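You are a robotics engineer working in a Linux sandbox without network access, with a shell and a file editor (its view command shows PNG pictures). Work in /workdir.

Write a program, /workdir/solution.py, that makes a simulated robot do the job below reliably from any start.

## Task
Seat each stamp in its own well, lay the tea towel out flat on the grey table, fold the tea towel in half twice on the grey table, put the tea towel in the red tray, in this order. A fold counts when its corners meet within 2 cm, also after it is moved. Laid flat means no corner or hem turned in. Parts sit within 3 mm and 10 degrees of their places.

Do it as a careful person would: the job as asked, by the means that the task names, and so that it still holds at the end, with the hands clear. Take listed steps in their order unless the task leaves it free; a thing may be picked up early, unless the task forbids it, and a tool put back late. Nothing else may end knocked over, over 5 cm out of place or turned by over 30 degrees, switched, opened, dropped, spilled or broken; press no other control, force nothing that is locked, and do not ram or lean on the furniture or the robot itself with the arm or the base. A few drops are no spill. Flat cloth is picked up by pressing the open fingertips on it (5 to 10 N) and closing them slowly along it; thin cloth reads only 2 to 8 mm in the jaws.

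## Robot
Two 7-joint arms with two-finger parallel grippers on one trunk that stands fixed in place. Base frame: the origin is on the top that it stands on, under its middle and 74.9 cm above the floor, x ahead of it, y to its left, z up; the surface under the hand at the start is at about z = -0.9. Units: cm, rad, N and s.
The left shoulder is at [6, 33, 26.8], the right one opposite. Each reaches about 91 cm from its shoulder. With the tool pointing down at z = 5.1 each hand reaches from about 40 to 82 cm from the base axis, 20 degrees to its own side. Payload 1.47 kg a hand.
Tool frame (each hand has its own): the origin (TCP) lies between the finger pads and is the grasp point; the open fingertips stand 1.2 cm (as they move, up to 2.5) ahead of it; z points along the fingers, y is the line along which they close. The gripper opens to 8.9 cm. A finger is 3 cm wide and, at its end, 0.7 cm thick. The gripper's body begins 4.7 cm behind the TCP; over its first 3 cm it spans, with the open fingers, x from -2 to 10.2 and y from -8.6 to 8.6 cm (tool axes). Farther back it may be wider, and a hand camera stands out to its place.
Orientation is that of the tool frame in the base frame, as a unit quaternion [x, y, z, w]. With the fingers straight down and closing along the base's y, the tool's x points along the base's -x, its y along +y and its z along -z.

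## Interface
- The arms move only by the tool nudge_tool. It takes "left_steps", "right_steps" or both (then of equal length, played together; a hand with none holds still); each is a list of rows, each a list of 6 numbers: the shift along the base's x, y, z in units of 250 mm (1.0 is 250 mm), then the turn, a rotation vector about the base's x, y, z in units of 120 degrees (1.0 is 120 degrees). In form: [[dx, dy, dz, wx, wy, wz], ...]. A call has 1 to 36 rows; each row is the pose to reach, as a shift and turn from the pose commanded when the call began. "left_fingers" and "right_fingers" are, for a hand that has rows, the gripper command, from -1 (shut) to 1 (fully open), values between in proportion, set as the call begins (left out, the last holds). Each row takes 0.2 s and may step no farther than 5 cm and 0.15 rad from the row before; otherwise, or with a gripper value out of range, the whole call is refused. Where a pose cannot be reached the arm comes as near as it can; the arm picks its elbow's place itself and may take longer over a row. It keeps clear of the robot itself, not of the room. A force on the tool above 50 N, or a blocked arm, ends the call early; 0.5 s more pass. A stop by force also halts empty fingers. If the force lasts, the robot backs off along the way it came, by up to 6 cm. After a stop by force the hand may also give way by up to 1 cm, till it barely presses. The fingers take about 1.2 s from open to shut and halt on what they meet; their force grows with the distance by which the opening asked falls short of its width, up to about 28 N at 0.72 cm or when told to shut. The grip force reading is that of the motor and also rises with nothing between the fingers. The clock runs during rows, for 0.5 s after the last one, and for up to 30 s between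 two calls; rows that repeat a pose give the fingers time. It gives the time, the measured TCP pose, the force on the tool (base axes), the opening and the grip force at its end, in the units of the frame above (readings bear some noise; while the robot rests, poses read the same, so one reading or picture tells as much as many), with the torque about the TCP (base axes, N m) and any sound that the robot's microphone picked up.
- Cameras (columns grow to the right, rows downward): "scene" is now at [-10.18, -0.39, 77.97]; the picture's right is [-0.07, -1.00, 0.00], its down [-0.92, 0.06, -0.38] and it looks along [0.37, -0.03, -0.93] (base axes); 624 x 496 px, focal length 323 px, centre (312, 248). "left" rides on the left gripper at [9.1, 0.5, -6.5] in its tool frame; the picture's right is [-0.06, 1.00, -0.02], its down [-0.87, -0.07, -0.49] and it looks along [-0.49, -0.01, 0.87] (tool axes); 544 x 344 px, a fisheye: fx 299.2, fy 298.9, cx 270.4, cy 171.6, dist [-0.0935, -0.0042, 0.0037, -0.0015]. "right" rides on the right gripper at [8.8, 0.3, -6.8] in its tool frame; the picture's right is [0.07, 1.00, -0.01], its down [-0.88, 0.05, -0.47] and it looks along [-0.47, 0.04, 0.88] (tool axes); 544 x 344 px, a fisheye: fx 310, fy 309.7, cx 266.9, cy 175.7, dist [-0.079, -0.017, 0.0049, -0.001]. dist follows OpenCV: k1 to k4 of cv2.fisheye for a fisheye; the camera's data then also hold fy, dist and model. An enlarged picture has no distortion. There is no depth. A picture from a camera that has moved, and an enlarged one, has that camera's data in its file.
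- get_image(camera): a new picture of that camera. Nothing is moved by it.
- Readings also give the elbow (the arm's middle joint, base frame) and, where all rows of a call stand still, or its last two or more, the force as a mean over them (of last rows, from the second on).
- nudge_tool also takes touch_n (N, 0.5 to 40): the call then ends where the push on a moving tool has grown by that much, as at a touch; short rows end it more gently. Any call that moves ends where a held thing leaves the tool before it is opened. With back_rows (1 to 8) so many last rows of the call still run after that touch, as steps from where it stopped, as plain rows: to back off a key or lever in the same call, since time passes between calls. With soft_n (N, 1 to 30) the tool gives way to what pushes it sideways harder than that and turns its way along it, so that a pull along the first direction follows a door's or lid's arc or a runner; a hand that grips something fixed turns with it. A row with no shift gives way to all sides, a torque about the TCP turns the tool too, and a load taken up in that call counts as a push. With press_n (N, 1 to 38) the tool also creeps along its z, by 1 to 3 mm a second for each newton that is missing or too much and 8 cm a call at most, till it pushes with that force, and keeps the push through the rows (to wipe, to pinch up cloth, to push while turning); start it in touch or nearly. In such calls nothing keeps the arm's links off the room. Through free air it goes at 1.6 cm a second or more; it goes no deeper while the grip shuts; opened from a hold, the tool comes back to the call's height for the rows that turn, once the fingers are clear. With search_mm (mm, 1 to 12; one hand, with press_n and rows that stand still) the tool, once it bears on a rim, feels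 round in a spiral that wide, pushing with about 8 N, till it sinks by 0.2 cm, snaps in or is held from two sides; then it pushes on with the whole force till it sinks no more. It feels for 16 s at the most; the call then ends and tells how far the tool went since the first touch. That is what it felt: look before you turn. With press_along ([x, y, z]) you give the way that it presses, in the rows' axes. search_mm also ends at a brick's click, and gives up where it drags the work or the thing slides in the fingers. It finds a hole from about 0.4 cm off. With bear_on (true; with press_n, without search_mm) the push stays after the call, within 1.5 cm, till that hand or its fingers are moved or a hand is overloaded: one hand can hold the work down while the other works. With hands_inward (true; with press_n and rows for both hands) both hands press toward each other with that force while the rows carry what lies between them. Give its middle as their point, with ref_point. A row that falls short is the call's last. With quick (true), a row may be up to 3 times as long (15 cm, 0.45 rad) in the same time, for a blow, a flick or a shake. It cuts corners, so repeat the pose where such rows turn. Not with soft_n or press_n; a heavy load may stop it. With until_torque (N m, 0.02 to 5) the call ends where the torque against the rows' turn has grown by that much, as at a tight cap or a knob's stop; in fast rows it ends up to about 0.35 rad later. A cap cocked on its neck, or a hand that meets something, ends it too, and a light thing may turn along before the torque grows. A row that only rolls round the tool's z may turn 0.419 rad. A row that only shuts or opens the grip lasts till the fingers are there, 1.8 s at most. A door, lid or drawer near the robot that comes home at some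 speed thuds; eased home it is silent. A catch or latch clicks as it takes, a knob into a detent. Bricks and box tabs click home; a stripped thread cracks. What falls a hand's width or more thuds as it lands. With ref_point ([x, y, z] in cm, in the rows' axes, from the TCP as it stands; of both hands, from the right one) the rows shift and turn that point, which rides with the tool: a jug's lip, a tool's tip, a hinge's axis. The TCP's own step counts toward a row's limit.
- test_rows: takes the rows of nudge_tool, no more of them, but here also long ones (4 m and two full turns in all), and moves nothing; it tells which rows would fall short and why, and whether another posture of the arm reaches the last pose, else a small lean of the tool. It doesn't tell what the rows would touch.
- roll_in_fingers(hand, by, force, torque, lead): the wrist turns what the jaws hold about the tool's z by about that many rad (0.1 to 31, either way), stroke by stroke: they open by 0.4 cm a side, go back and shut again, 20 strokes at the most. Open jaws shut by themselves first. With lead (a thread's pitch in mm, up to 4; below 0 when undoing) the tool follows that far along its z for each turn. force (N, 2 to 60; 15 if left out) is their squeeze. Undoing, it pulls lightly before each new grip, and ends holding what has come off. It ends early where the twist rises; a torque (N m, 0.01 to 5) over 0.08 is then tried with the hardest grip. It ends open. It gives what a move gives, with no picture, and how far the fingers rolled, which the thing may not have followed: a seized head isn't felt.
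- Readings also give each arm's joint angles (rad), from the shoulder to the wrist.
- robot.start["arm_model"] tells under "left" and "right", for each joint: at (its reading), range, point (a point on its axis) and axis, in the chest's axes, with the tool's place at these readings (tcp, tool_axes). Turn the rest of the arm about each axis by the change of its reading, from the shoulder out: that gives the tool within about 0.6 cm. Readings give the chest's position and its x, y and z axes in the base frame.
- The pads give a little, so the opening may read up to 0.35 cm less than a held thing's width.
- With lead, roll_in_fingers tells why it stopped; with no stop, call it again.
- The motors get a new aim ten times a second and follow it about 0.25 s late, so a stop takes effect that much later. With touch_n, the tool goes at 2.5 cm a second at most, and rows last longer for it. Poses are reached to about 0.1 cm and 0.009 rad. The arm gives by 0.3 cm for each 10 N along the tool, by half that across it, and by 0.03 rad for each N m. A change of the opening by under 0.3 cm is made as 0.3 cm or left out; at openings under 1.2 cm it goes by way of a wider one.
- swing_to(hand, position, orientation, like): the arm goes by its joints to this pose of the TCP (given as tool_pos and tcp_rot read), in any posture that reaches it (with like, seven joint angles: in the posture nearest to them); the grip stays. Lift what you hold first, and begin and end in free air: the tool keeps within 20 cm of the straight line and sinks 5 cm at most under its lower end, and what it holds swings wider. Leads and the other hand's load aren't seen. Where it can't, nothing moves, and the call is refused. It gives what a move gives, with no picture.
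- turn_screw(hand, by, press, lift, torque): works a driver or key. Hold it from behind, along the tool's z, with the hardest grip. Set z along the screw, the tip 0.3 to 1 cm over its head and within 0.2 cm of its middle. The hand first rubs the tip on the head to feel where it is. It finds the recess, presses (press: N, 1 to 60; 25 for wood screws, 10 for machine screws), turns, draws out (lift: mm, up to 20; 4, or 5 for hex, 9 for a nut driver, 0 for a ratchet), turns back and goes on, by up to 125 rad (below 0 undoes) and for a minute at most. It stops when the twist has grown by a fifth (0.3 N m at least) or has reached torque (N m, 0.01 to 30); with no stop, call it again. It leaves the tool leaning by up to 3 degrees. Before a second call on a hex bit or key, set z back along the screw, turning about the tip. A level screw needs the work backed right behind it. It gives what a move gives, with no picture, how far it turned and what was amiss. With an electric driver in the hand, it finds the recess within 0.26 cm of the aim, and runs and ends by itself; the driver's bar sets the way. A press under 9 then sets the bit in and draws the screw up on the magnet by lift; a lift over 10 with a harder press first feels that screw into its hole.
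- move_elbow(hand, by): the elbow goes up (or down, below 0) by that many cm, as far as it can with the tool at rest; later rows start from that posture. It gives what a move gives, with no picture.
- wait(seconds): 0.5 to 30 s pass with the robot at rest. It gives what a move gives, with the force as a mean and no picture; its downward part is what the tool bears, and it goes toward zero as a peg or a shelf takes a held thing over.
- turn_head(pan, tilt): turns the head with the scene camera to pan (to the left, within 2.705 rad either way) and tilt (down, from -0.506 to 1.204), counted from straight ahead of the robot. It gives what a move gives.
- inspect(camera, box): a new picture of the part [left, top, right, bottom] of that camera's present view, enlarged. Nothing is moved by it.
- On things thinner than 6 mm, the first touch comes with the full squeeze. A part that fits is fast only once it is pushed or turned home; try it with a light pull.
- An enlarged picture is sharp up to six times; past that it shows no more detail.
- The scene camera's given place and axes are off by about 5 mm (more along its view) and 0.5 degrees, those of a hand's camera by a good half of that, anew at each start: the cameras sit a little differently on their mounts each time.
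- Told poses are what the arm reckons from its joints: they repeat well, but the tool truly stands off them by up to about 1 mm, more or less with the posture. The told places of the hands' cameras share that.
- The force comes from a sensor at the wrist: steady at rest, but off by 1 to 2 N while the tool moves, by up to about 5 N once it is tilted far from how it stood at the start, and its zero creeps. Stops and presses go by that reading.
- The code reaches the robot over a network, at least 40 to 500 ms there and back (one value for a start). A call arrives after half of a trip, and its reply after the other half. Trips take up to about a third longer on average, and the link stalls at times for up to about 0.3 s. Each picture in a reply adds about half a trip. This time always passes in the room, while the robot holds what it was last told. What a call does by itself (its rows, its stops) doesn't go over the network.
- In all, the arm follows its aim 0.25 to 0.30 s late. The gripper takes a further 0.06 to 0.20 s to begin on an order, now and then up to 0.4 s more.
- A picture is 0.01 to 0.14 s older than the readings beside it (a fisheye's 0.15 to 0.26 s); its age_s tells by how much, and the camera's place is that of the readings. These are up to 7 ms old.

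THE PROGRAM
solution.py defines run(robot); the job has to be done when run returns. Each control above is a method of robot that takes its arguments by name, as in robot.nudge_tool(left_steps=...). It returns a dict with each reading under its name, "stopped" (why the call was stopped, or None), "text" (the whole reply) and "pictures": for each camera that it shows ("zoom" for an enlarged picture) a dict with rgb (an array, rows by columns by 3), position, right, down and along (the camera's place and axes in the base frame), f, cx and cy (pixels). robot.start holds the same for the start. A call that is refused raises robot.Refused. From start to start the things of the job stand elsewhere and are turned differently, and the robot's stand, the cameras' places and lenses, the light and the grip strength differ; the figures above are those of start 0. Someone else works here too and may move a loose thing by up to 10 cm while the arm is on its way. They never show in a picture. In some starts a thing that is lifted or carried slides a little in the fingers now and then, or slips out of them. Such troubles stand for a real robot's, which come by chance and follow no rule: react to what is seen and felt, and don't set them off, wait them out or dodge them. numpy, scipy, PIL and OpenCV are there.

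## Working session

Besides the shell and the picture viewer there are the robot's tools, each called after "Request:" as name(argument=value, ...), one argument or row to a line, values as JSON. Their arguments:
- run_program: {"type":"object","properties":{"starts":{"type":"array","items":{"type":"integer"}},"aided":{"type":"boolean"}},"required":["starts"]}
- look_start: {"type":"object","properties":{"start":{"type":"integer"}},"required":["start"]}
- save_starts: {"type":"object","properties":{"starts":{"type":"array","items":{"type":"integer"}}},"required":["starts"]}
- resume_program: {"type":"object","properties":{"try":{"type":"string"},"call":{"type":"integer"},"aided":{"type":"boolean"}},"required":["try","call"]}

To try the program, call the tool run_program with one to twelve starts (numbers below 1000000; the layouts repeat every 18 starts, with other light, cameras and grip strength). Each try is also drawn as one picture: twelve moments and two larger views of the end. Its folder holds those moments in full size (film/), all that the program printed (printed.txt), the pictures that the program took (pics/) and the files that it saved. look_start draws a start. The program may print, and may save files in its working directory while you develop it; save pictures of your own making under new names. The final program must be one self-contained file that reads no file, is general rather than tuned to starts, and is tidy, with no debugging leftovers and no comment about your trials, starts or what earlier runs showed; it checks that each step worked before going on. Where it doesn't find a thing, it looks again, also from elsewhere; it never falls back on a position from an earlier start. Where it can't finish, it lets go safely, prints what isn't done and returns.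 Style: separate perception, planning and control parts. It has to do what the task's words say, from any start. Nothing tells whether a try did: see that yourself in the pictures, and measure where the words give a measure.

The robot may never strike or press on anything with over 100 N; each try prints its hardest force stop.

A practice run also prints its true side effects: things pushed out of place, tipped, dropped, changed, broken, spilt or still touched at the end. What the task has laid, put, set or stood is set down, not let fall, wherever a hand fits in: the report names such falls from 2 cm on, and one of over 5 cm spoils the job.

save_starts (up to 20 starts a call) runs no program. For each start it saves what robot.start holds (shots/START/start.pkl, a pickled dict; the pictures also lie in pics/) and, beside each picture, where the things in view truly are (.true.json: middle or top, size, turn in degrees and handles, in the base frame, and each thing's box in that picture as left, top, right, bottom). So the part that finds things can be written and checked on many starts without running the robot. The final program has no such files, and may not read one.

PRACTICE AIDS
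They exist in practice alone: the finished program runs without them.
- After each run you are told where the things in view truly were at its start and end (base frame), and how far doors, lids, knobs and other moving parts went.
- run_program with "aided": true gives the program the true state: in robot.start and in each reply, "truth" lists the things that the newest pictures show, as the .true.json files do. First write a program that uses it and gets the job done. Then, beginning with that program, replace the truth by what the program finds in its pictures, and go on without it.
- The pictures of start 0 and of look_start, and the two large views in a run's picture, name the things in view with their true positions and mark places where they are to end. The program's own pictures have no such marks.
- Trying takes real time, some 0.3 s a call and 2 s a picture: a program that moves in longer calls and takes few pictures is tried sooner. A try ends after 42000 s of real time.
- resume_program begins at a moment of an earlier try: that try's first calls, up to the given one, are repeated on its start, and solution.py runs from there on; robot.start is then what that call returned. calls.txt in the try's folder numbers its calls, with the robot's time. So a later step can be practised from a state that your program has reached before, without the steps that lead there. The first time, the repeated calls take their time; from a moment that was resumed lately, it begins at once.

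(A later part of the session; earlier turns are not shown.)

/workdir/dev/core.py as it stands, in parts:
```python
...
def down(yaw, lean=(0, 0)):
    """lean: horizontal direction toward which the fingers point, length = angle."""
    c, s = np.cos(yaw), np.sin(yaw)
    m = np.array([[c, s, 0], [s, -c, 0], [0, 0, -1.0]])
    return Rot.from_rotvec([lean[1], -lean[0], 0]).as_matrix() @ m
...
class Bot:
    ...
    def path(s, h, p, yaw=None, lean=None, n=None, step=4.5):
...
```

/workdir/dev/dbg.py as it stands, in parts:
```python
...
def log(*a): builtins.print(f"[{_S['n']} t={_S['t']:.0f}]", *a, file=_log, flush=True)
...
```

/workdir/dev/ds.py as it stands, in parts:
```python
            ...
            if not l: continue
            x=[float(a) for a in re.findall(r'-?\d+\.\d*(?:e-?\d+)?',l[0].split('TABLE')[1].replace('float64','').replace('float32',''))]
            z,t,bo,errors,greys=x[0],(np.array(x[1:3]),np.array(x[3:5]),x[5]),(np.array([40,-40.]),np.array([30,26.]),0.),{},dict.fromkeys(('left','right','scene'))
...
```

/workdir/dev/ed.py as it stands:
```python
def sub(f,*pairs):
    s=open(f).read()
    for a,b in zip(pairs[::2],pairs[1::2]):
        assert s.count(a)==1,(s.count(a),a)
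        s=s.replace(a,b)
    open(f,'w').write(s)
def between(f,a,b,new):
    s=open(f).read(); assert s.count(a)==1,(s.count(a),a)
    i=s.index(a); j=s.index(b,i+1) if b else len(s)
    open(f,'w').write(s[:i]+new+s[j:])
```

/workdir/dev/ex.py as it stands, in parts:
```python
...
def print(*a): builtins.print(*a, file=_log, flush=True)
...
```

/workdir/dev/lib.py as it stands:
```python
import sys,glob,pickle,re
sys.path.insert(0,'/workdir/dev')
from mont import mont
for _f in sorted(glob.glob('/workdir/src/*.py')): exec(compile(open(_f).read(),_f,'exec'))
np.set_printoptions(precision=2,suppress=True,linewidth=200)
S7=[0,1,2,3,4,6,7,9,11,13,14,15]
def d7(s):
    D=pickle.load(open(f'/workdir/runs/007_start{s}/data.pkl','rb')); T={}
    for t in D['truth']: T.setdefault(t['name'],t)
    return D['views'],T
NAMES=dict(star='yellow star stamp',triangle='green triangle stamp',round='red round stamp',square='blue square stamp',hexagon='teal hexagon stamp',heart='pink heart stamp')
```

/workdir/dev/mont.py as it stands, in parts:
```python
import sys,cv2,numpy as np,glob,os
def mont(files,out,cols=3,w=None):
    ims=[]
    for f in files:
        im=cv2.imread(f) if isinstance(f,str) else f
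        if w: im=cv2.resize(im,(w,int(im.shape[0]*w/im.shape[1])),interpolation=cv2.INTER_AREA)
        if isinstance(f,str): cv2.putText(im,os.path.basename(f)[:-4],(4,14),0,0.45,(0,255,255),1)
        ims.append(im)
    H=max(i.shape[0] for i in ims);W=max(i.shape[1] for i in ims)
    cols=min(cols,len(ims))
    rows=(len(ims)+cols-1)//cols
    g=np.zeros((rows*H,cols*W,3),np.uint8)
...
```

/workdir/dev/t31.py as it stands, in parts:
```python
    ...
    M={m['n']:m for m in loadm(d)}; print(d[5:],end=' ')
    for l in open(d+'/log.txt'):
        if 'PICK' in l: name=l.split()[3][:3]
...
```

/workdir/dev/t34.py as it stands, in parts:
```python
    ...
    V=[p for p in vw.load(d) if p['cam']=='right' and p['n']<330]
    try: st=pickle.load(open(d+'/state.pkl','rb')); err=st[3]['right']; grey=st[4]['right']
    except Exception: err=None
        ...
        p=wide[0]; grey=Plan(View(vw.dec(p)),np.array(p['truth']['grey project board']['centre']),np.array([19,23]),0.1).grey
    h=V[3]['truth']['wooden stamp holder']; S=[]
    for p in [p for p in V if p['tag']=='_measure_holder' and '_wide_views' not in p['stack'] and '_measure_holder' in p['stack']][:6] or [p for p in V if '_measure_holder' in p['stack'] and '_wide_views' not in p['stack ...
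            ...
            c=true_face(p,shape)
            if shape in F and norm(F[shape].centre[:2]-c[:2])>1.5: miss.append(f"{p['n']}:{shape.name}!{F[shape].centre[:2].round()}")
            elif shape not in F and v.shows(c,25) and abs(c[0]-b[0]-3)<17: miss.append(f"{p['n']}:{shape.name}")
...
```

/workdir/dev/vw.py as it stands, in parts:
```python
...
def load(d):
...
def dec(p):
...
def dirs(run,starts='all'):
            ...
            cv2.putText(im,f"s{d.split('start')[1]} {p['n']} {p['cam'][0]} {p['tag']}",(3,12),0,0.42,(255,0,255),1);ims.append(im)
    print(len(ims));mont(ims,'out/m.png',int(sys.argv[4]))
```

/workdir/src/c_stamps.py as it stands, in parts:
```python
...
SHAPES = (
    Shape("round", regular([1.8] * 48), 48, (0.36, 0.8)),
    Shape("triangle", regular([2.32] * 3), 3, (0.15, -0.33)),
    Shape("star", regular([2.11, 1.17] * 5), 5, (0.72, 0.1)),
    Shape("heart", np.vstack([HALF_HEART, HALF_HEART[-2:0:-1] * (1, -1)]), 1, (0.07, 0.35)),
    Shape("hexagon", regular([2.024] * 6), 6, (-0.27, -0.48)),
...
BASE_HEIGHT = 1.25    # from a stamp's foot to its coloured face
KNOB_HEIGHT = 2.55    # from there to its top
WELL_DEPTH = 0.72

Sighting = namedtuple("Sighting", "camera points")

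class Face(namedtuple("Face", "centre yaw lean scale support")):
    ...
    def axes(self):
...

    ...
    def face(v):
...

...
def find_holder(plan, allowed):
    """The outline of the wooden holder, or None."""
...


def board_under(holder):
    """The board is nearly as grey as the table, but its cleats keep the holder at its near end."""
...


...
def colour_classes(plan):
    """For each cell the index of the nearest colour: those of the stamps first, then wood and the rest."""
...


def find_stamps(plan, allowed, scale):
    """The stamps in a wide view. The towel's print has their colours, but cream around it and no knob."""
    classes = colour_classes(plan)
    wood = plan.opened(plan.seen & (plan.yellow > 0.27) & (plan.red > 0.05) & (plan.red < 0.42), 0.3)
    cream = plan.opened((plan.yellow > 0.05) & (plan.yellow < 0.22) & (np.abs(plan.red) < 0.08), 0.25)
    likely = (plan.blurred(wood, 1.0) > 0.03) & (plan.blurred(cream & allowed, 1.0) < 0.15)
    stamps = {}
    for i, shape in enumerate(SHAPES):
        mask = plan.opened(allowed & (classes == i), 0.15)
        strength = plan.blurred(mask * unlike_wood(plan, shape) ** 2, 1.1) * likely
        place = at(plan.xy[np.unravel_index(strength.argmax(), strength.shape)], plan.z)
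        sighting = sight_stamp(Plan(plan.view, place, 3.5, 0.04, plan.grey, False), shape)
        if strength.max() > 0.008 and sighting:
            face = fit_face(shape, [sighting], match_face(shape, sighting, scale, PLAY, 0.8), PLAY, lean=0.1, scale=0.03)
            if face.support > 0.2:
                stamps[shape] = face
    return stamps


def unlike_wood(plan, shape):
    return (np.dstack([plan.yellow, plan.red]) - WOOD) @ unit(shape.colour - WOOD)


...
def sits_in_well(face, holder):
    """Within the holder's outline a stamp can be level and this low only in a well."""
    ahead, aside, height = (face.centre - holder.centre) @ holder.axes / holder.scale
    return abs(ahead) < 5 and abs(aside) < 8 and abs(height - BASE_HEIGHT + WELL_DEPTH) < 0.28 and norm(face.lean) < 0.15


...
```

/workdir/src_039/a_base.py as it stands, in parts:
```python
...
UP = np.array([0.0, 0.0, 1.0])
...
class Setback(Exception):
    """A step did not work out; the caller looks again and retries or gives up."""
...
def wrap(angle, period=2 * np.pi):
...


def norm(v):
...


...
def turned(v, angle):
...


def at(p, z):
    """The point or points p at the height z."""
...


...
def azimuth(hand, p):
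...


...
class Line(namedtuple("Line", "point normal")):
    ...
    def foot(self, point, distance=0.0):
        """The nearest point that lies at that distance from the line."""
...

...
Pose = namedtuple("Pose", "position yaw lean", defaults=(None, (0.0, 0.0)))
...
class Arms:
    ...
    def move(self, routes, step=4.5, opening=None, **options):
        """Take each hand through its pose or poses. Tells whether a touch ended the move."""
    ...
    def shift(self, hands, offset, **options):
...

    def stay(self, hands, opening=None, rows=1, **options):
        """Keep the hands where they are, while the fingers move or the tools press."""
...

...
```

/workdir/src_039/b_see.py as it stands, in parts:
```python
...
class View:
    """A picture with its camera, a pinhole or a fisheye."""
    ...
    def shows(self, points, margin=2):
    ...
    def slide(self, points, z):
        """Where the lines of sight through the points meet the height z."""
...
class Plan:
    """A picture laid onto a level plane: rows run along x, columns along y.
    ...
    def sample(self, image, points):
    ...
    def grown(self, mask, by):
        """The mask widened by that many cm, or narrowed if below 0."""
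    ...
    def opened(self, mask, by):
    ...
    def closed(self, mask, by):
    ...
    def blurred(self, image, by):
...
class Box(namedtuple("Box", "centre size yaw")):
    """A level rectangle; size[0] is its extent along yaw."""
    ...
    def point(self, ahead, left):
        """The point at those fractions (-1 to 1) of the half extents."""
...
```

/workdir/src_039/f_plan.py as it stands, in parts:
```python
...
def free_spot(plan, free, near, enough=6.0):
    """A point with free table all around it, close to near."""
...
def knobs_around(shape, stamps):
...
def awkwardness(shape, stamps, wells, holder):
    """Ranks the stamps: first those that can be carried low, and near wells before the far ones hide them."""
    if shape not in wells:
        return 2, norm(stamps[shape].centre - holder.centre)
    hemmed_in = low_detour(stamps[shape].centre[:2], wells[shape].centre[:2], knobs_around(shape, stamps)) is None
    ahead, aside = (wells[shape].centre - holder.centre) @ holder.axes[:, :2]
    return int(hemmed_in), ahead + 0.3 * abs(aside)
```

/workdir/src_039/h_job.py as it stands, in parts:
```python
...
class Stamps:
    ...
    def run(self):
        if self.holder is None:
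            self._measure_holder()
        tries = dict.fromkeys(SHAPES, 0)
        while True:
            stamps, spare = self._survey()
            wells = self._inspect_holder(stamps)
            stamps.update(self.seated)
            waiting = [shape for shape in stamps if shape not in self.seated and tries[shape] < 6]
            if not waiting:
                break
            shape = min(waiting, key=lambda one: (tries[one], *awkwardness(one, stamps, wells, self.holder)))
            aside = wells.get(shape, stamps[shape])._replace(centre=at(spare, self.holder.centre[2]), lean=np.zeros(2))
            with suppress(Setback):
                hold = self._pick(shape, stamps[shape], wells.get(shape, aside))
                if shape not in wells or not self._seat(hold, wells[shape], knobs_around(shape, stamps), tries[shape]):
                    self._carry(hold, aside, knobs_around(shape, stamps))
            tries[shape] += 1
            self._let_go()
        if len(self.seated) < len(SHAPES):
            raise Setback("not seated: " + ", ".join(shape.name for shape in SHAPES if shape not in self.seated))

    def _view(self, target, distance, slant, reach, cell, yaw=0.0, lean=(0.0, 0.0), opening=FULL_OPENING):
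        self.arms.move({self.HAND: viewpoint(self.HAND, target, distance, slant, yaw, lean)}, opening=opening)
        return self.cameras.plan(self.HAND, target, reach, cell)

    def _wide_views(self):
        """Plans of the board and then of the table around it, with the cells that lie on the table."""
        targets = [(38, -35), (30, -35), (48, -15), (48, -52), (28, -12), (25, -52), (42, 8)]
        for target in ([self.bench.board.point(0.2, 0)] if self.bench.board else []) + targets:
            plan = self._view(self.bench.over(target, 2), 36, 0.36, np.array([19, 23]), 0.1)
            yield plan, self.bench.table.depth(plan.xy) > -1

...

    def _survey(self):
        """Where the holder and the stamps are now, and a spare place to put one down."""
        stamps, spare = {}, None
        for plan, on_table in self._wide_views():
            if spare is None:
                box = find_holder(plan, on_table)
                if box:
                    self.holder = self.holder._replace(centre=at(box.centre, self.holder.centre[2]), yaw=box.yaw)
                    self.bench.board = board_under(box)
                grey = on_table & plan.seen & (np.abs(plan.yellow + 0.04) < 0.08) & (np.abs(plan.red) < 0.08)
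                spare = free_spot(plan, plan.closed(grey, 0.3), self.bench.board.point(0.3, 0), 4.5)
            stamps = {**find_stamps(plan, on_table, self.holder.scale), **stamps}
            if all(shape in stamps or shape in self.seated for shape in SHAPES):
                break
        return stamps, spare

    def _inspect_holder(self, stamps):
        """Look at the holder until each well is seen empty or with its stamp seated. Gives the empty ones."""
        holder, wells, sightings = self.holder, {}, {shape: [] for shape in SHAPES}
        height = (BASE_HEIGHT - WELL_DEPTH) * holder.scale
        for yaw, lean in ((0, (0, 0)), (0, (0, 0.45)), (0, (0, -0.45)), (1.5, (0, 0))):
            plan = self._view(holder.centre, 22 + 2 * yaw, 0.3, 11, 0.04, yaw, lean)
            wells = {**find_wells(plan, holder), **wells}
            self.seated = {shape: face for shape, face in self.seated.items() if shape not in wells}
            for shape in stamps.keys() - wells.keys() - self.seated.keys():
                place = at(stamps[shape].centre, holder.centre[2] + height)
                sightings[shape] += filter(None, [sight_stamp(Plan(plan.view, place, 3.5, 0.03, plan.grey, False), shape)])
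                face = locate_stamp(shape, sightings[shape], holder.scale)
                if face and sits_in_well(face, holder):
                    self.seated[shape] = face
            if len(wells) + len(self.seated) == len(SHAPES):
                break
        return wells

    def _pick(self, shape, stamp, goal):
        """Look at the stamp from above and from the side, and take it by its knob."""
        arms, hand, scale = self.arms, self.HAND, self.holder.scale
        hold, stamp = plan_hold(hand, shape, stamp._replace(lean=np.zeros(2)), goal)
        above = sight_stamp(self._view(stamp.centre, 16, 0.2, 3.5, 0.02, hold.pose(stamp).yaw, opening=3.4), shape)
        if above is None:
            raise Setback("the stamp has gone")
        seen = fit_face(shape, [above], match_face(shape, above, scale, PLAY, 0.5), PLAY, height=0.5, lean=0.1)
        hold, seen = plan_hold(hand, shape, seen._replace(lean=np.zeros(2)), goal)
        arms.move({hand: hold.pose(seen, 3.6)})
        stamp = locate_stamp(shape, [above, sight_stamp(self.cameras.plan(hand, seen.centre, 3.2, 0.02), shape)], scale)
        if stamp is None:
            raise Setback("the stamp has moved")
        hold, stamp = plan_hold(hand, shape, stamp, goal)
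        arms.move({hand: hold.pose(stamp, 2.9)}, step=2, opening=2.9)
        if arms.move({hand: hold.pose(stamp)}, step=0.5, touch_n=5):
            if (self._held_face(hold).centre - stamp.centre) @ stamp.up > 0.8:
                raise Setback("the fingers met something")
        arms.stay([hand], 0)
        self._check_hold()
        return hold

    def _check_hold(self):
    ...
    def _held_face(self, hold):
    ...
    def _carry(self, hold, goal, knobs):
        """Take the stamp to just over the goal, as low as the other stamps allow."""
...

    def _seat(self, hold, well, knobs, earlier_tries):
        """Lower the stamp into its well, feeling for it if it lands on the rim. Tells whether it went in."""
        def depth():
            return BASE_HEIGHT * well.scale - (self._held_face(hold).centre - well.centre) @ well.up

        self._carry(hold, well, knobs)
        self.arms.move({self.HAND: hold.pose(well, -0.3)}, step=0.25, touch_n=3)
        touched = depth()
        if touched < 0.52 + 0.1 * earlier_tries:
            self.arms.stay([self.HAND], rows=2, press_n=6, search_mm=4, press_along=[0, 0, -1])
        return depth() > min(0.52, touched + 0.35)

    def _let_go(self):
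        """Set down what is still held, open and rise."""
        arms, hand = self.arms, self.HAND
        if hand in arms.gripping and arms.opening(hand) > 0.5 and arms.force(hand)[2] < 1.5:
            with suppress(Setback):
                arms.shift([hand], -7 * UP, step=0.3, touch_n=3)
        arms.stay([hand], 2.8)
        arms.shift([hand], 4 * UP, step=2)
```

```bash
cd /workdir; sed -n 291,530p src/i_towel.py
```

```text
    def _smooth(self):
        """Stroke the wrinkles out, pull the towel square, and see that nothing is turned in."""
        sheet = self.measure()
        for attempt in range(6):
            if sheet.lacking.max() > 11 or sheet.gaps.max() > 4:
                raise Setback("the towel did not open")
            strokes = (hem_strokes(sheet) if attempt < 3 else []) or squaring_strokes(sheet)
            if not strokes:
                break
            for left, right, by in strokes:
                self._pull(sheet.inside(left), sheet.inside(right), by)
            sheet = self.measure()
        for _ in range(2):
            if sheet.gaps.max() > 0.85:
                for corner in np.flatnonzero(sheet.gaps > 0.85):
                    self._iron(sheet, corner)
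                sheet = self.measure()
        if not lies_flat(sheet):
            raise Setback("a corner or a hem is turned in")
        return sheet

    def _pull(self, left, right, by):
        """Press the fingertips on two points of the towel and slide them apart."""
        arms, points, aside = self.arms, dict(zip(HANDS, (left, right))), self._abreast(38, 14, 44)
        near, far = sorted(HANDS, key=lambda hand: points[hand][0])
        yaws = {near: 1.3 * SIDE[near] * (abs(left[1] - right[1]) < 20), far: 0.0}
        self.through(aside, opening=1.5)
        for hand in (near, far):
            arms.go(hand, self.over(points[hand], 7), yaws[hand])
        arms.move({hand: Pose(self.over(points[hand], 3.0), yaws[hand]) for hand in HANDS}, step=3)
        arms.stay(HANDS, rows=2, press_n=4)
        arms.move({hand: arms.shifted(hand, at(SIDE[hand] * by * unit(left - right), 0)) for hand in HANDS},
                  step=0.4, press_n=4)
        for hand in (far, near):
            arms.move({hand: [arms.shifted(hand, 5 * UP), aside[hand]]})

    def _iron(self, sheet, corner):
        """Flatten a ridge or a tip that stands up at a corner."""
        hand, outward = HANDS[corner // 2], unit(sheet.corners[corner] - sheet.inside(corner))
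        self.through(self._abreast(38, 14, 44), opening=1.25)
        self.arms.move({hand: [Pose(self.over(sheet.inside(corner, 1.9), z), wrap(heading(outward) + np.pi / 2, np.pi))
                               for z in (7, 3.0)]}, step=3.5)
        self.sweep([hand], at(outward, 0))


class Folding(Towel):
    """Folds the towel and carries it. All its layers are taken at once, by scooping them up at the table's edge."""

    def first_fold(self, flat):
        return self._crease(HALVED, FLAT.scoop, self._fold(FLAT, flat, 0.2, HANDS))

    def second_fold(self, half):
        return self._crease(QUARTERED, HALVED.scoop, self._fold(HALVED, half, 1.4, ["left"]))

    def put_in_tray(self, packet):
        """Turn the folded towel round, take it by its open end and lay it into the tray."""
        arms, scoop = self.arms, QUARTERED.scoop
        self.bench.park()
        self._slide(QUARTERED, packet.rolled(2))
        tray = self.tray.present()
        self._take_far_edge(QUARTERED, self.measure())
        span = norm(self._tips("left") - self._tips("right"))
        arms.move({hand: scoop.way(hand, self._tips(hand), self.bench.table.yaw, PEELING) for hand in HANDS}, step=2)
        feet = {hand: self.over(tray.point(1, 0) + turned((-6.2, SIDE[hand] * span / 2), tray.yaw), TRAY_FLOOR) for hand in HANDS}
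        for stops in (LAYING[:1], LAYING[1:]):
            arms.move({hand: scoop.way(hand, feet[hand], tray.yaw, stops) for hand in HANDS}, step=1.5)
            arms.stay(HANDS, rows=3)
            self.check()
        self._brush_off(scoop, tray.yaw, feet)
        self._load()

    def take_from_tray(self):
        """Bring a towel that landed badly in the tray back onto the table."""
        self.tray.find()
        if self.tray.load:
            self.arms.move({"left": [Pose(self.over(self.tray.load.centre, z), 0.0) for z in (14, 4.4)]}, 3, PINCH_OPENING)
            self.press_on(["left"], 6)
            if self.pinch(["left"]):
                self.arms.move({"left": [Pose(self.over(point, 42)) for point in (self.tray.load.centre, self.spot(22))]}, 3)
            self.let_go()

    def _load(self):
        self.tray.find()
        load = self.tray.load
        if load is None or np.abs(load.size - QUARTERED.size - 0.7).max() > 2.8:
            raise Setback("the towel does not lie folded in the tray")
        return load

    @staticmethod
    def _in_shape(stage, sheet):
        sheet = stage.facing(sheet)
        if sheet is None:
            raise Setback("the towel's corners do not meet")
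        return sheet

    def _tips(self, hand):
        return self.arms.position(hand) + tip_ahead(self.arms.opening(hand)) * self.arms.axes(hand)[:, 2]

    def _goal(self, stage):
        """Where the middle of the towel's far edge has to lie."""
        return self.spot(EDGE_GAP, 0 if stage is FLAT else -self.lane)

    def _fold(self, stage, sheet, spare, guides):
        """Lay the far hem onto the near one, in line with the corners that the guiding hands see.

        The hem is carried taut, or its middle would droop backward, and is eased just before it lands.
        The fingertips stop short of the near hem by the length of cloth that they hold, and by spare for its bend.
        """
        def swing(part, ease):
            ways = {hand: turned(self._inset(hand, near[hand]) - starts[hand], -yaw) for hand in HANDS}
            aside = np.mean([ways[hand][1] for hand in guides])
            feet = {hand: starts[hand] + turned((ways[hand][0] + held[hand] + spare, aside - SIDE[hand] * ease), yaw)
                    for hand in HANDS}
            self.arms.move({hand: scoop.folding_arc(hand, self.over(starts[hand], height), self.over(feet[hand], height), yaw)[part]
                            for hand in HANDS}, step=2)
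            self.check()

        scoop, held, near = self._take_far_edge(stage, sheet)
        yaw, height, give = self.bench.table.yaw, 0.5 + 1.7 * stage.height, 0.006 * stage.size[1]
        self.arms.move({hand: self.arms.shifted(hand, at(turned((0, 5 * give * SIDE[hand]), yaw), 0)) for hand in HANDS},
                       step=0.1, touch_n=1.8)
        starts = {hand: self._tips(hand)[:2] for hand in HANDS}
        swing(slice(8), give)
        near.update(self._corners_seen(stage, near, -1))
        swing(slice(8, 11), give)
        swing(slice(11, None), 2.3 * give)
        self._lay_lip(scoop, yaw, self._release(scoop, yaw))
        return self.measure()

    def _crease(self, stage, scoop, sheet):
        """Press both ends of the new fold flat."""
        self._in_shape(stage, sheet)
        self.bench.park()
        self.arms.move({hand: [scoop.pose(hand, self.over(sheet.inside(corner, 1.3), z), sheet.yaw) for z in (7, stage.height + 0.3)]
                        for hand, corner in zip(HANDS, (0, 3))}, 3, 1.25)
        self.press_on(HANDS, 6)
        self.arms.shift(HANDS, 6 * UP, step=3)
        return self._in_shape(stage, self.measure())

    def _take_far_edge(self, stage, sheet):
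        """Bring the towel to the table's edge and scoop it up there.

        Gives the scoop and, for each hand, how much cloth it holds and where the near corner on its side lies.
        """
        for _ in range(5):
            sheet, edge, yaw = self._in_shape(stage, sheet), self.bench.table.edge(1), self.bench.table.yaw
            far = dict(zip(HANDS, sheet.corners[[0, 3]]))
            self.bench.park()
            if max(abs(edge.distance(far[hand]) - EDGE_GAP) for hand in HANDS) > 0.6 or norm(sheet.point(1, 0) - self._goal(stage)) > 3:
                self._slide(stage, sheet)
            else:
                scoop = stage.scoop.within_reach({hand: self.over(edge.foot(self._inset(hand, far[hand])), 0) for hand in HANDS}, yaw)
                self._astride(scoop, far, 6)
                far = self._corners_seen(stage, far, 1)
                if len(far) == len(HANDS):
                    behind = {hand: np.clip(edge.distance(far[hand]) - EDGE_GAP, -1.0, 1.3) for hand in HANDS}
                    scoop = scoop._replace(lip=scoop.lip + max(behind.values()))
                    self._astride(scoop, far, 5)
                    self._astride(scoop, far, stage.height + 0.2)
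                    drawn = sheet._replace(corners=sheet.corners - (EDGE_GAP + scoop.lip) * edge.normal)
                    if self._scoop(scoop):
                        return scoop, {hand: scoop.lip - behind[hand] for hand in HANDS}, dict(zip(HANDS, drawn.corners[1:3]))
                    self.arms.stay(HANDS, 6.5)
                    self.arms.shift(HANDS, 6 * UP, step=2)
                    self.bench.park()
                    self._slide(stage, drawn)
            sheet = self.measure()
        raise Setback("the towel does not come to the table's edge")

    def _corners_seen(self, stage, expected, end):
        """Those of the far (1) or near (-1) corners that the hands' cameras find near where they are expected."""
        seen = {}
        for hand in HANDS:
            with suppress(Setback):
                plan = self.cameras.plan(hand, self.over(expected[hand], 0.7 * stage.height), 9, 0.06)
                seen[hand] = corner_near(self.outline(plan, flat=True), expected[hand],
                                         turned(np.diag((end, SIDE[hand])), self.bench.table.yaw))
        return {hand: corner for hand, corner in seen.items() if corner is not None}

    def _slide(self, stage, sheet):
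        """Press the spread fingertips on the towel and move it as a whole, until its far edge lies along the table's."""
        def route(hand, shares, z):
            return [Pose(at(middle + share * shift + turned(points[hand] - middle, share * turn), z), sheet.yaw + share * turn)
                    for share in shares]

        arms, opening, middle = self.arms, 7.0, sheet.point(0, 0)
        points = {hand: sheet.point(*place) for hand, place in stage.presses.items()}
        turn = wrap(self.bench.table.yaw - sheet.yaw - 0.8) + 0.8
        shift = self._goal(stage) - turned(sheet.point(1, 0) - middle, turn) - middle
        arms.move({hand: route(hand, [0], self.bench.z + 10) for hand in points}, opening=opening)
        arms.move({hand: route(hand, [0], self.bench.z + tip_ahead(opening) + 0.9) for hand in points}, step=3)
        self.press_on(points, 4)
        shares = np.linspace(0, 1, 2 + int(abs(turn) / 0.12))[1:]
        arms.move({hand: route(hand, shares, arms.position(hand)[2]) for hand in points}, step=1.5, press_n=4)
        arms.shift(points, 6 * UP, step=3)

    def _inset(self, hand, corner):
        return corner + turned((0, -SIDE[hand] * FINGER_WIDTH / 2), self.bench.table.yaw)

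    def _astride(self, scoop, corners, height):
        table = self.bench.table
        hems = {hand: self.over(table.edge(1).foot(self._inset(hand, corners[hand]), EDGE_GAP), height) for hand in HANDS}
        self.arms.move({hand: scoop.astride(hand, hems[hand], table.yaw) for hand in HANDS}, 3, scoop.opening)

    def _scoop(self, scoop):
        """The near finger draws the hem over the table's edge, and the far one turns it up between the pads."""
        arms, edge = self.arms, self.bench.table.edge(1)
        self.press_on(HANDS, 5)
        for width in (scoop.opening, 3.5, 2.2, 1.25):
            inside = 0.1 + width / 2 * np.sin(scoop.lean) ** 2
            arms.move({hand: arms.shifted(hand, at((inside - edge.distance(self._tips(hand))) * edge.normal, 0))
                       for hand in HANDS}, 0.4, width, press_n=5)
        return self.shut_and_lift(HANDS)

    def _release(self, scoop, yaw):
        """Open wide enough for the upturned hem to fall flat. Gives the points where the fingertips were."""
        feet = {hand: self._tips(hand) for hand in HANDS}
        self.arms.stay(HANDS, 2.5)
        for up, step in ((0.3, 0.5), (4.5, 1.5)):
            self.arms.move({hand: scoop.way(hand, feet[hand], yaw, [(-1.2, up, 0.0)], 6.5) for hand in HANDS}, step, 6.5)
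        return feet

    def _brush_off(self, scoop, yaw, feet):
        """Let go in the tray; the near fingers brush the upturned end down as the far ones pass over the wall."""
        self.arms.stay(HANDS, 2.5)
        self.arms.move({hand: scoop.way(hand, feet[hand], yaw, BRUSHING, 6.5) for hand in HANDS}, 1.0, 6.5)

    def _lay_lip(self, scoop, yaw, feet):
        """Stroke the hem that the fingers held at those points flat."""
        lean = 0.08
        for up, step in ((4.5, 2), (-0.2, 1.5)):
            self.arms.move({hand: scoop.pose(hand, feet[hand] + at(turned((3.0, 0.3 * SIDE[hand]), yaw), up), yaw, lean)
                            for hand in HANDS}, step, 1.25)
        self.sweep(HANDS, at(-direction(yaw), lean))
```

```bash
cd /workdir; python3 - <<'E'
import sys; sys.path.insert(0,'dev')
from ed import *
between('src/c_stamps.py','def find_stamps(','    stamps = {}','''def bare_wood(plan):
    return plan.opened(plan.seen & (plan.yellow > 0.22) & (plan.red > 0.05) & (plan.red < 0.42), 0.3)


def clear_of_towel(plan, allowed):
    """The towel's print has the stamps' colours, but cream around it."""
    cream = plan.opened(allowed & (plan.yellow > 0.05) & (plan.yellow < 0.22) & (np.abs(plan.red) < 0.08), 0.25)
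    cloth = plan.opened(ndi.binary_fill_holes(plan.closed(cream, 3.0)), 1.5)
    return allowed & ~plan.grown(cloth, 1.0) & (plan.blurred(cream, 1.0) < 0.15)


def find_stamps(plan, allowed, scale):
    """The upright stamps in a wide view."""
    classes, likely = colour_classes(plan), allowed & (plan.blurred(bare_wood(plan), 1.0) > 0.03)
''')
sub('src/c_stamps.py','''def unlike_wood(''','''def find_toppled(plan, allowed):
    """A stamp on its side shows as a wooden T. Gives the place and the heading of its knob, or None."""
    ticks = np.arange(-int(3.8 / plan.cell), int(3.8 / plan.cell) + 1) * plan.cell
    around = np.stack(np.meshgrid(ticks, ticks, indexing="ij"), -1)
    wood, yaws, scores = np.float32(allowed & bare_wood(plan)), np.arange(0, 2 * np.pi, 0.13), []
    for yaw in yaws:
        along, across = np.moveaxis(turned(around, -yaw), -1, 0)
        inside = (along > -2.7) & (along < 0.6) & (np.abs(across) < np.where(along < -1.4, 1.7, 0.8))
        scores.append(cv2.filter2D(wood, -1, (inside - 0.5) * (norm(around) < 3.8)) * plan.cell ** 2)
    best = np.unravel_index(np.argmax(scores), np.shape(scores))
    return (plan.xy[best[1:]], yaws[best[0]]) if np.max(scores) > 1.3 else None


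def unlike_wood(''',
'''abs(height - BASE_HEIGHT + WELL_DEPTH) < 0.28 and''','''abs(height - BASE_HEIGHT + WELL_DEPTH + 0.1) < 0.35 and''')
between('src/h_job.py','''        tries = dict.fromkeys(SHAPES, 0)''','    def _view(','''        tries, placed = dict.fromkeys(SHAPES, 0), {}
        while True:
            stamps, toppled, spare = self._survey(placed)
            wells = self._inspect_holder(stamps)
            stamps.update(self.seated)
            waiting = [shape for shape in SHAPES if shape not in self.seated and tries[shape] < 7]
            if not waiting:
                break
            shape = min(waiting, key=lambda one: (one not in stamps, tries[one], *awkwardness(one, stamps, wells, self.holder)))
            tries[shape], placed = tries[shape] + 1, {}
            with suppress(Setback):
                if shape in stamps:
                    knobs = knobs_around(shape, stamps) + ([toppled[0]] if toppled else [])
                    placed[shape] = self._place(shape, stamps[shape], wells.get(shape), spare, knobs, tries[shape])
                elif toppled:
                    self._stand_up(*toppled, spare)
            self._let_go()
        if len(self.seated) < len(SHAPES):
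            raise Setback("not seated: " + ", ".join(shape.name for shape in SHAPES if shape not in self.seated))

''')
between('src/h_job.py','    def _survey(','    def _inspect_holder(','''    def _survey(self, stamps):
        """Where the holder and the other stamps are now, any toppled one, and a spare place to put one down."""
        toppled = spare = None
        for plan, on_table in self._wide_views():
            if spare is None:
                box = find_holder(plan, on_table)
                if box:
                    self.holder = self.holder._replace(centre=at(box.centre, self.holder.centre[2]), yaw=box.yaw)
                    self.bench.board = board_under(box)
                grey = on_table & plan.seen & (np.abs(plan.yellow + 0.04) < 0.08) & (np.abs(plan.red) < 0.08)
                spare = free_spot(plan, plan.closed(grey, 0.3), self.bench.board.point(0.4, 0.3), 4.5)
            allowed = clear_of_towel(plan, on_table)
            stamps = {**find_stamps(plan, allowed, self.holder.scale), **stamps}
            missing = len(set(SHAPES) - stamps.keys() - self.seated.keys())
            if missing and not toppled:
                vacant = [norm(plan.xy - face.centre[:2]) > 2.5 for face in stamps.values()]
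                toppled = find_toppled(plan, np.all(vacant + [allowed, self._off_holder(plan)], 0))
            if not missing:
                return stamps, None, spare
        return stamps, toppled, spare

    def _off_holder(self, plan):
        return Box(self.holder.centre[:2], HOLDER_SIZE * self.holder.scale, self.holder.yaw).depth(plan.xy) < -0.6

''')
sub('src/c_stamps.py','''WELL_DEPTH = 0.72
''','''WELL_DEPTH = 0.72
HOLDER_SIZE = np.array([11.7, 17.1])
''')
sub('src/h_job.py','''    def _pick(self, shape, stamp, goal):''','''    def _place(self, shape, stamp, well, spare, knobs, tries):
        """Seat the stamp; if it covers its well or does not go in, put it on the spare place. Gives where it went."""
        aside = (well or stamp)._replace(centre=at(spare, self.holder.centre[2]), lean=np.zeros(2))
        hold = self._pick(shape, stamp, well or aside)
        if not (well and self._seat(hold, well, knobs, tries)):
            self._carry(hold, aside, knobs)
        return self._held_face(hold)

    def _pick(self, shape, stamp, goal):''',
'''            raise Setback("the stamp has moved")
''','''            raise Setback("the stamp has moved")
        if sits_in_well(stamp, self.holder):
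            self.seated[shape] = stamp
            raise Setback("the stamp is already seated")
''',
'''    def _seat(self, hold, well, knobs, earlier_tries):''','''    def _seat(self, hold, well, knobs, tries):''',
'''        touched = depth()
        if touched < 0.52 + 0.1 * earlier_tries:''','''        self.arms.stay([self.HAND], rows=4, press_n=4, press_along=[0, 0, -1])
        touched = depth()
        if touched < 0.45 + 0.1 * tries:''',
'''    def _let_go(self):''','''    def _stand_up(self, knob, yaw, spare):
        """Take a toppled stamp by its knob, and tilt the hand until the stamp settles on its foot."""
        arms, hand, over = self.arms, self.HAND, self.bench.over
        plan = self._view(over(knob, 2), 18, 0.15, 6, 0.06, opening=3.0)
        toppled = find_toppled(plan, self._off_holder(plan) & (self.bench.table.depth(plan.xy) > 0))
        if toppled is None:
            raise Setback("the stamp has gone")
        knob, ahead = toppled[0], azimuth(hand, knob)
        yaw = ahead + np.clip(wrap(toppled[1] - ahead), -2.95, 2.95)
        arms.move({hand: [Pose(over(knob, height), yaw) for height in (13, 7.5)]})
        arms.shift([hand], -5.5 * UP, step=0.4, touch_n=3)
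        arms.shift([hand], 0.1 * UP)
        arms.stay([hand], 0)
        self._check_hold()
        behind, flat = spare - (0, 1.5), (0.0, 1.33)
        arms.move({hand: [Pose(over(knob, 5)), Pose(over(spare, 5), np.pi / 2), Pose(over(behind, 6.2), np.pi / 2, flat)]}, step=2)
        arms.shift([hand], -3.5 * UP, step=0.3, touch_n=2)
        arms.stay([hand], 3.2, rows=4)
        arms.move({hand: [Pose(over(behind - (0, 4), 6), np.pi / 2, flat), Pose(over(behind, 14), 0.0)]}, step=3)

    def _let_go(self):''')
sub('src/h_job.py','self._stand_up(*toppled, spare)','self._stand_up(toppled[0], spare)','def _stand_up(self, knob, yaw, spare)','def _stand_up(self, knob, spare)')
sub('src/f_plan.py','''    if shape not in wells:
''','''    if shape not in stamps:
        return 3, 0.0
    if shape not in wells:
''')
E
cat > dev/t35.py <<'E'
"""wide views: stamps and toppled"""
import sys; sys.path.insert(0,'dev')
from lib import *
import vw,time
for run in sys.argv[1].split(','):
  for d in vw.dirs(run,sys.argv[2]):
    V=[p for p in vw.load(d) if p['cam']=='right' and '_wide_views' in p['stack']]
    t=[float(x) for x in re.findall(r'-?\d+\.\d*',[l for l in open(d+'/log.txt') if 'TABLE' in l][0].replace('float64',''))]
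    table=Box(np.array(t[1:3]),np.array(t[3:5]),t[5]); grey=None; out=[]; done=set()
    for p in V:
        v=View(vw.dec(p)); c=v.slide(v.position+v.axes[2],t[0]+2)
        key=(tuple((c//4).astype(int)),p['n']//90)
        if key in done: continue
        done.add(key)
        pl=Plan(v,c,np.array([19,23]),0.1,grey); grey=grey or pl.grey
        h=p['truth']['wooden stamp holder']; s=h['size'][0]/17.1
        al=clear_of_towel(pl,table.depth(pl.xy)>-1); F=find_stamps(pl,al,s)
        for shape in SHAPES:
            tt=p['truth'][NAMES[shape.name]]; q=at(tt['centre'],t[0]+2)
            if shape in F and norm(F[shape].centre[:2]-q[:2])>2: out.append(f"{p['n']}:{shape.name}!{F[shape].centre[:2].round()}")
            elif shape in F and tt['tilt']>60: out.append(f"{p['n']}:{shape.name} LYING")
            elif shape not in F and tt['tilt']<60 and v.shows(q,35) and (np.abs(q-c)[:2]<(16,20)).all() and pl.sample(pl.grown(pl.seen&(pl.light>70),-2),q)>0.5: out.append(f"{p['n']}:{shape.name}")
        hb=Box(np.array(h['centre'][:2]),HOLDER_SIZE*s,np.radians(h['yaw']-90))
        T=find_toppled(pl,np.all([norm(pl.xy-f.centre[:2])>2.5 for f in F.values()]+[al,hb.depth(pl.xy)<-0.6],0))
        if T: out.append(f"{p['n']}:T{T[0].round(1)}{T[1]:.1f}")
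    print(d[5:],len(done),' '.join(out),flush=True)
E
time python3 dev/t35.py 39,31 all
```

```text
039_start36 4 17:T[ 44.2 -43.1]0.1 38:T[ 44.2 -43.1]0.1 105:T[ 44.2 -43. ]0.3
039_start37 4 
039_start39 24 82:T[ 48.7 -38.4]2.3 88:T[ 51.  -38.7]5.9 91:T[ 50.7 -39.5]6.2 97:T[  3.2 -71.3]3.6 121:T[ 51.  -39.3]0.1 124:T[ 48.7 -38.4]2.3 130:T[ 50.9 -38.8]6.0 212:T[ 51.  -39.3]0.1 215:T[ 48.7 -38.4]2.3 221:T[ 50.9 -38.8]6.0 225:T[ 50.7 -39.3]0.1 260:T[ 48.7 -38.4]2.3 275:T[ 12.4 -70.6]6.2
039_start41 4 
039_start43 3 17:T[ 51.7 -41. ]0.8 108:T[ 51.3 -41.1]0.8
039_start44 11 234:T[ 45.9 -42.4]0.5 285:T[ 45.7 -42. ]0.8 288:T[ 44.1 -41.9]2.1
039_start45 4 17:T[ 51.6 -37.3]1.4 109:T[ 49.6 -39.3]3.2
039_start46 5 
039_start47 9 17:T[ 48.5 -29. ]4.0 93:T[ 48.5 -29.1]4.0 99:heart![ 30. -33.]
039_start48 4 
039_start50 24 17:T[ 53.3 -42.1]0.8 41:star![ 39. -43.] 117:T[ 40.4 -29.1]2.3 126:T[ 40.4 -27.8]2.3 129:T[ 43.6 -30.9]6.2 190:T[ 40.5 -29.1]2.3 199:star![ 39. -41.] 199:T[ 40.5 -27.8]2.3 202:T[ 43.6 -30.5]6.2 275:T[ 40.6 -45.2]4.0 298:T[ 40.9 -44.3]4.2 379:T[ 40.9 -44.2]4.2 388:star![ 40. -38.] 388:T[ 40.1 -27.5]2.3 391:T[ 40.6 -45.3]4.0 394:star![ 31. -33.] 394:T[ 29.5 -28.7]3.8 397:T[  4.  -69.7]3.8
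039_start51 6 17:T[ 49.3 -44.5]0.8 38:T[ 49.3 -44.5]0.8 105:T[ 49.1 -44.5]0.8 128:T[ 49.1 -44.5]0.8
031_start0 4 
031_start1 5 17:T[ 52.6 -42.9]3.2 38:T[ 53.5 -42.3]3.2
031_start2 3 
031_start3 5 
031_start4 4 
031_start5 4 
031_start6 4 17:T[ 52.8 -48.2]3.2 104:T[ 54.5 -48. ]3.5
031_start7 4 17:T[ 37.9 -30.3]2.5 106:T[ 40.2 -45.5]4.3 129:T[ 40.  -45.7]4.2
031_start8 11 
031_start9 18 17:T[ 52.8 -37.6]0.8 97:T[ 52.8 -37.7]0.8 175:T[ 57.2 -33.3]6.2 178:T[ 57.  -34.2]6.2 181:heart![32. -0.] 201:T[ 54.6 -35. ]4.0 210:T[ 57.1 -33.3]6.2 238:T[ 57.  -34.1]6.2 282:T[ 54.6 -34.9]4.0 291:T[ 57.1 -33.3]6.2 294:T[ 57.  -34.2]6.2
031_start11 5 
031_start13 3 
real	2m22.793s
user	2m20.757s
sys	0m2.202s
```

```bash
cd /workdir; cat > dev/t36.py <<'E'
"""wide views drawn"""
import sys; sys.path.insert(0,'dev')
from lib import *
import vw,time
ims=[]
for item in sys.argv[1].split(','):
    r,s,n=item.split(':'); d=vw.dirs(r,s)[0]; V=vw.load(d); p=[p for p in V if p['n']<=int(n)][-1]
    t=[float(x) for x in re.findall(r'-?\d+\.\d*',[l for l in open(d+'/log.txt') if 'TABLE' in l][0].replace('float64',''))]
    table=Box(np.array(t[1:3]),np.array(t[3:5]),t[5])
    try: grey=pickle.load(open(d+'/state.pkl','rb'))[4]['right']
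    except Exception: grey=None
    v=View(vw.dec(p)); c=v.slide(v.position+v.axes[2],t[0]+2)
    pl=Plan(v,c,np.array([19,23]),0.1,grey); h=p['truth']['wooden stamp holder']; s=h['size'][0]/17.1
    al=clear_of_towel(pl,table.depth(pl.xy)>-1); F=find_stamps(pl,al,s)
    im=np.uint8(pl.rgb[...,::-1]*(0.45+0.55*al[...,None])).copy()
    for m,col in ((bare_wood(pl),(0,255,0)),):
        cv2.drawContours(im,cv2.findContours(np.uint8(m),cv2.RETR_LIST,cv2.CHAIN_APPROX_NONE)[0],-1,col,1)
    for sh,f in F.items():
        q=((f.centre[:2]-pl.low)/pl.cell)[::-1].astype(int); cv2.putText(im,f"{sh.name[:3]} {f.support:.2f}",(int(q[0]),int(q[1])),0,0.45,(255,0,255),1)
    ims.append(im)
mont(ims,'out/m.png',3)
E
python3 dev/t36.py 39:36:17,39:50:17,39:50:41,39:50:126,39:50:275,39:47:17,39:44:234,39:39:82,31:9:181
```

```text
(no output)
```

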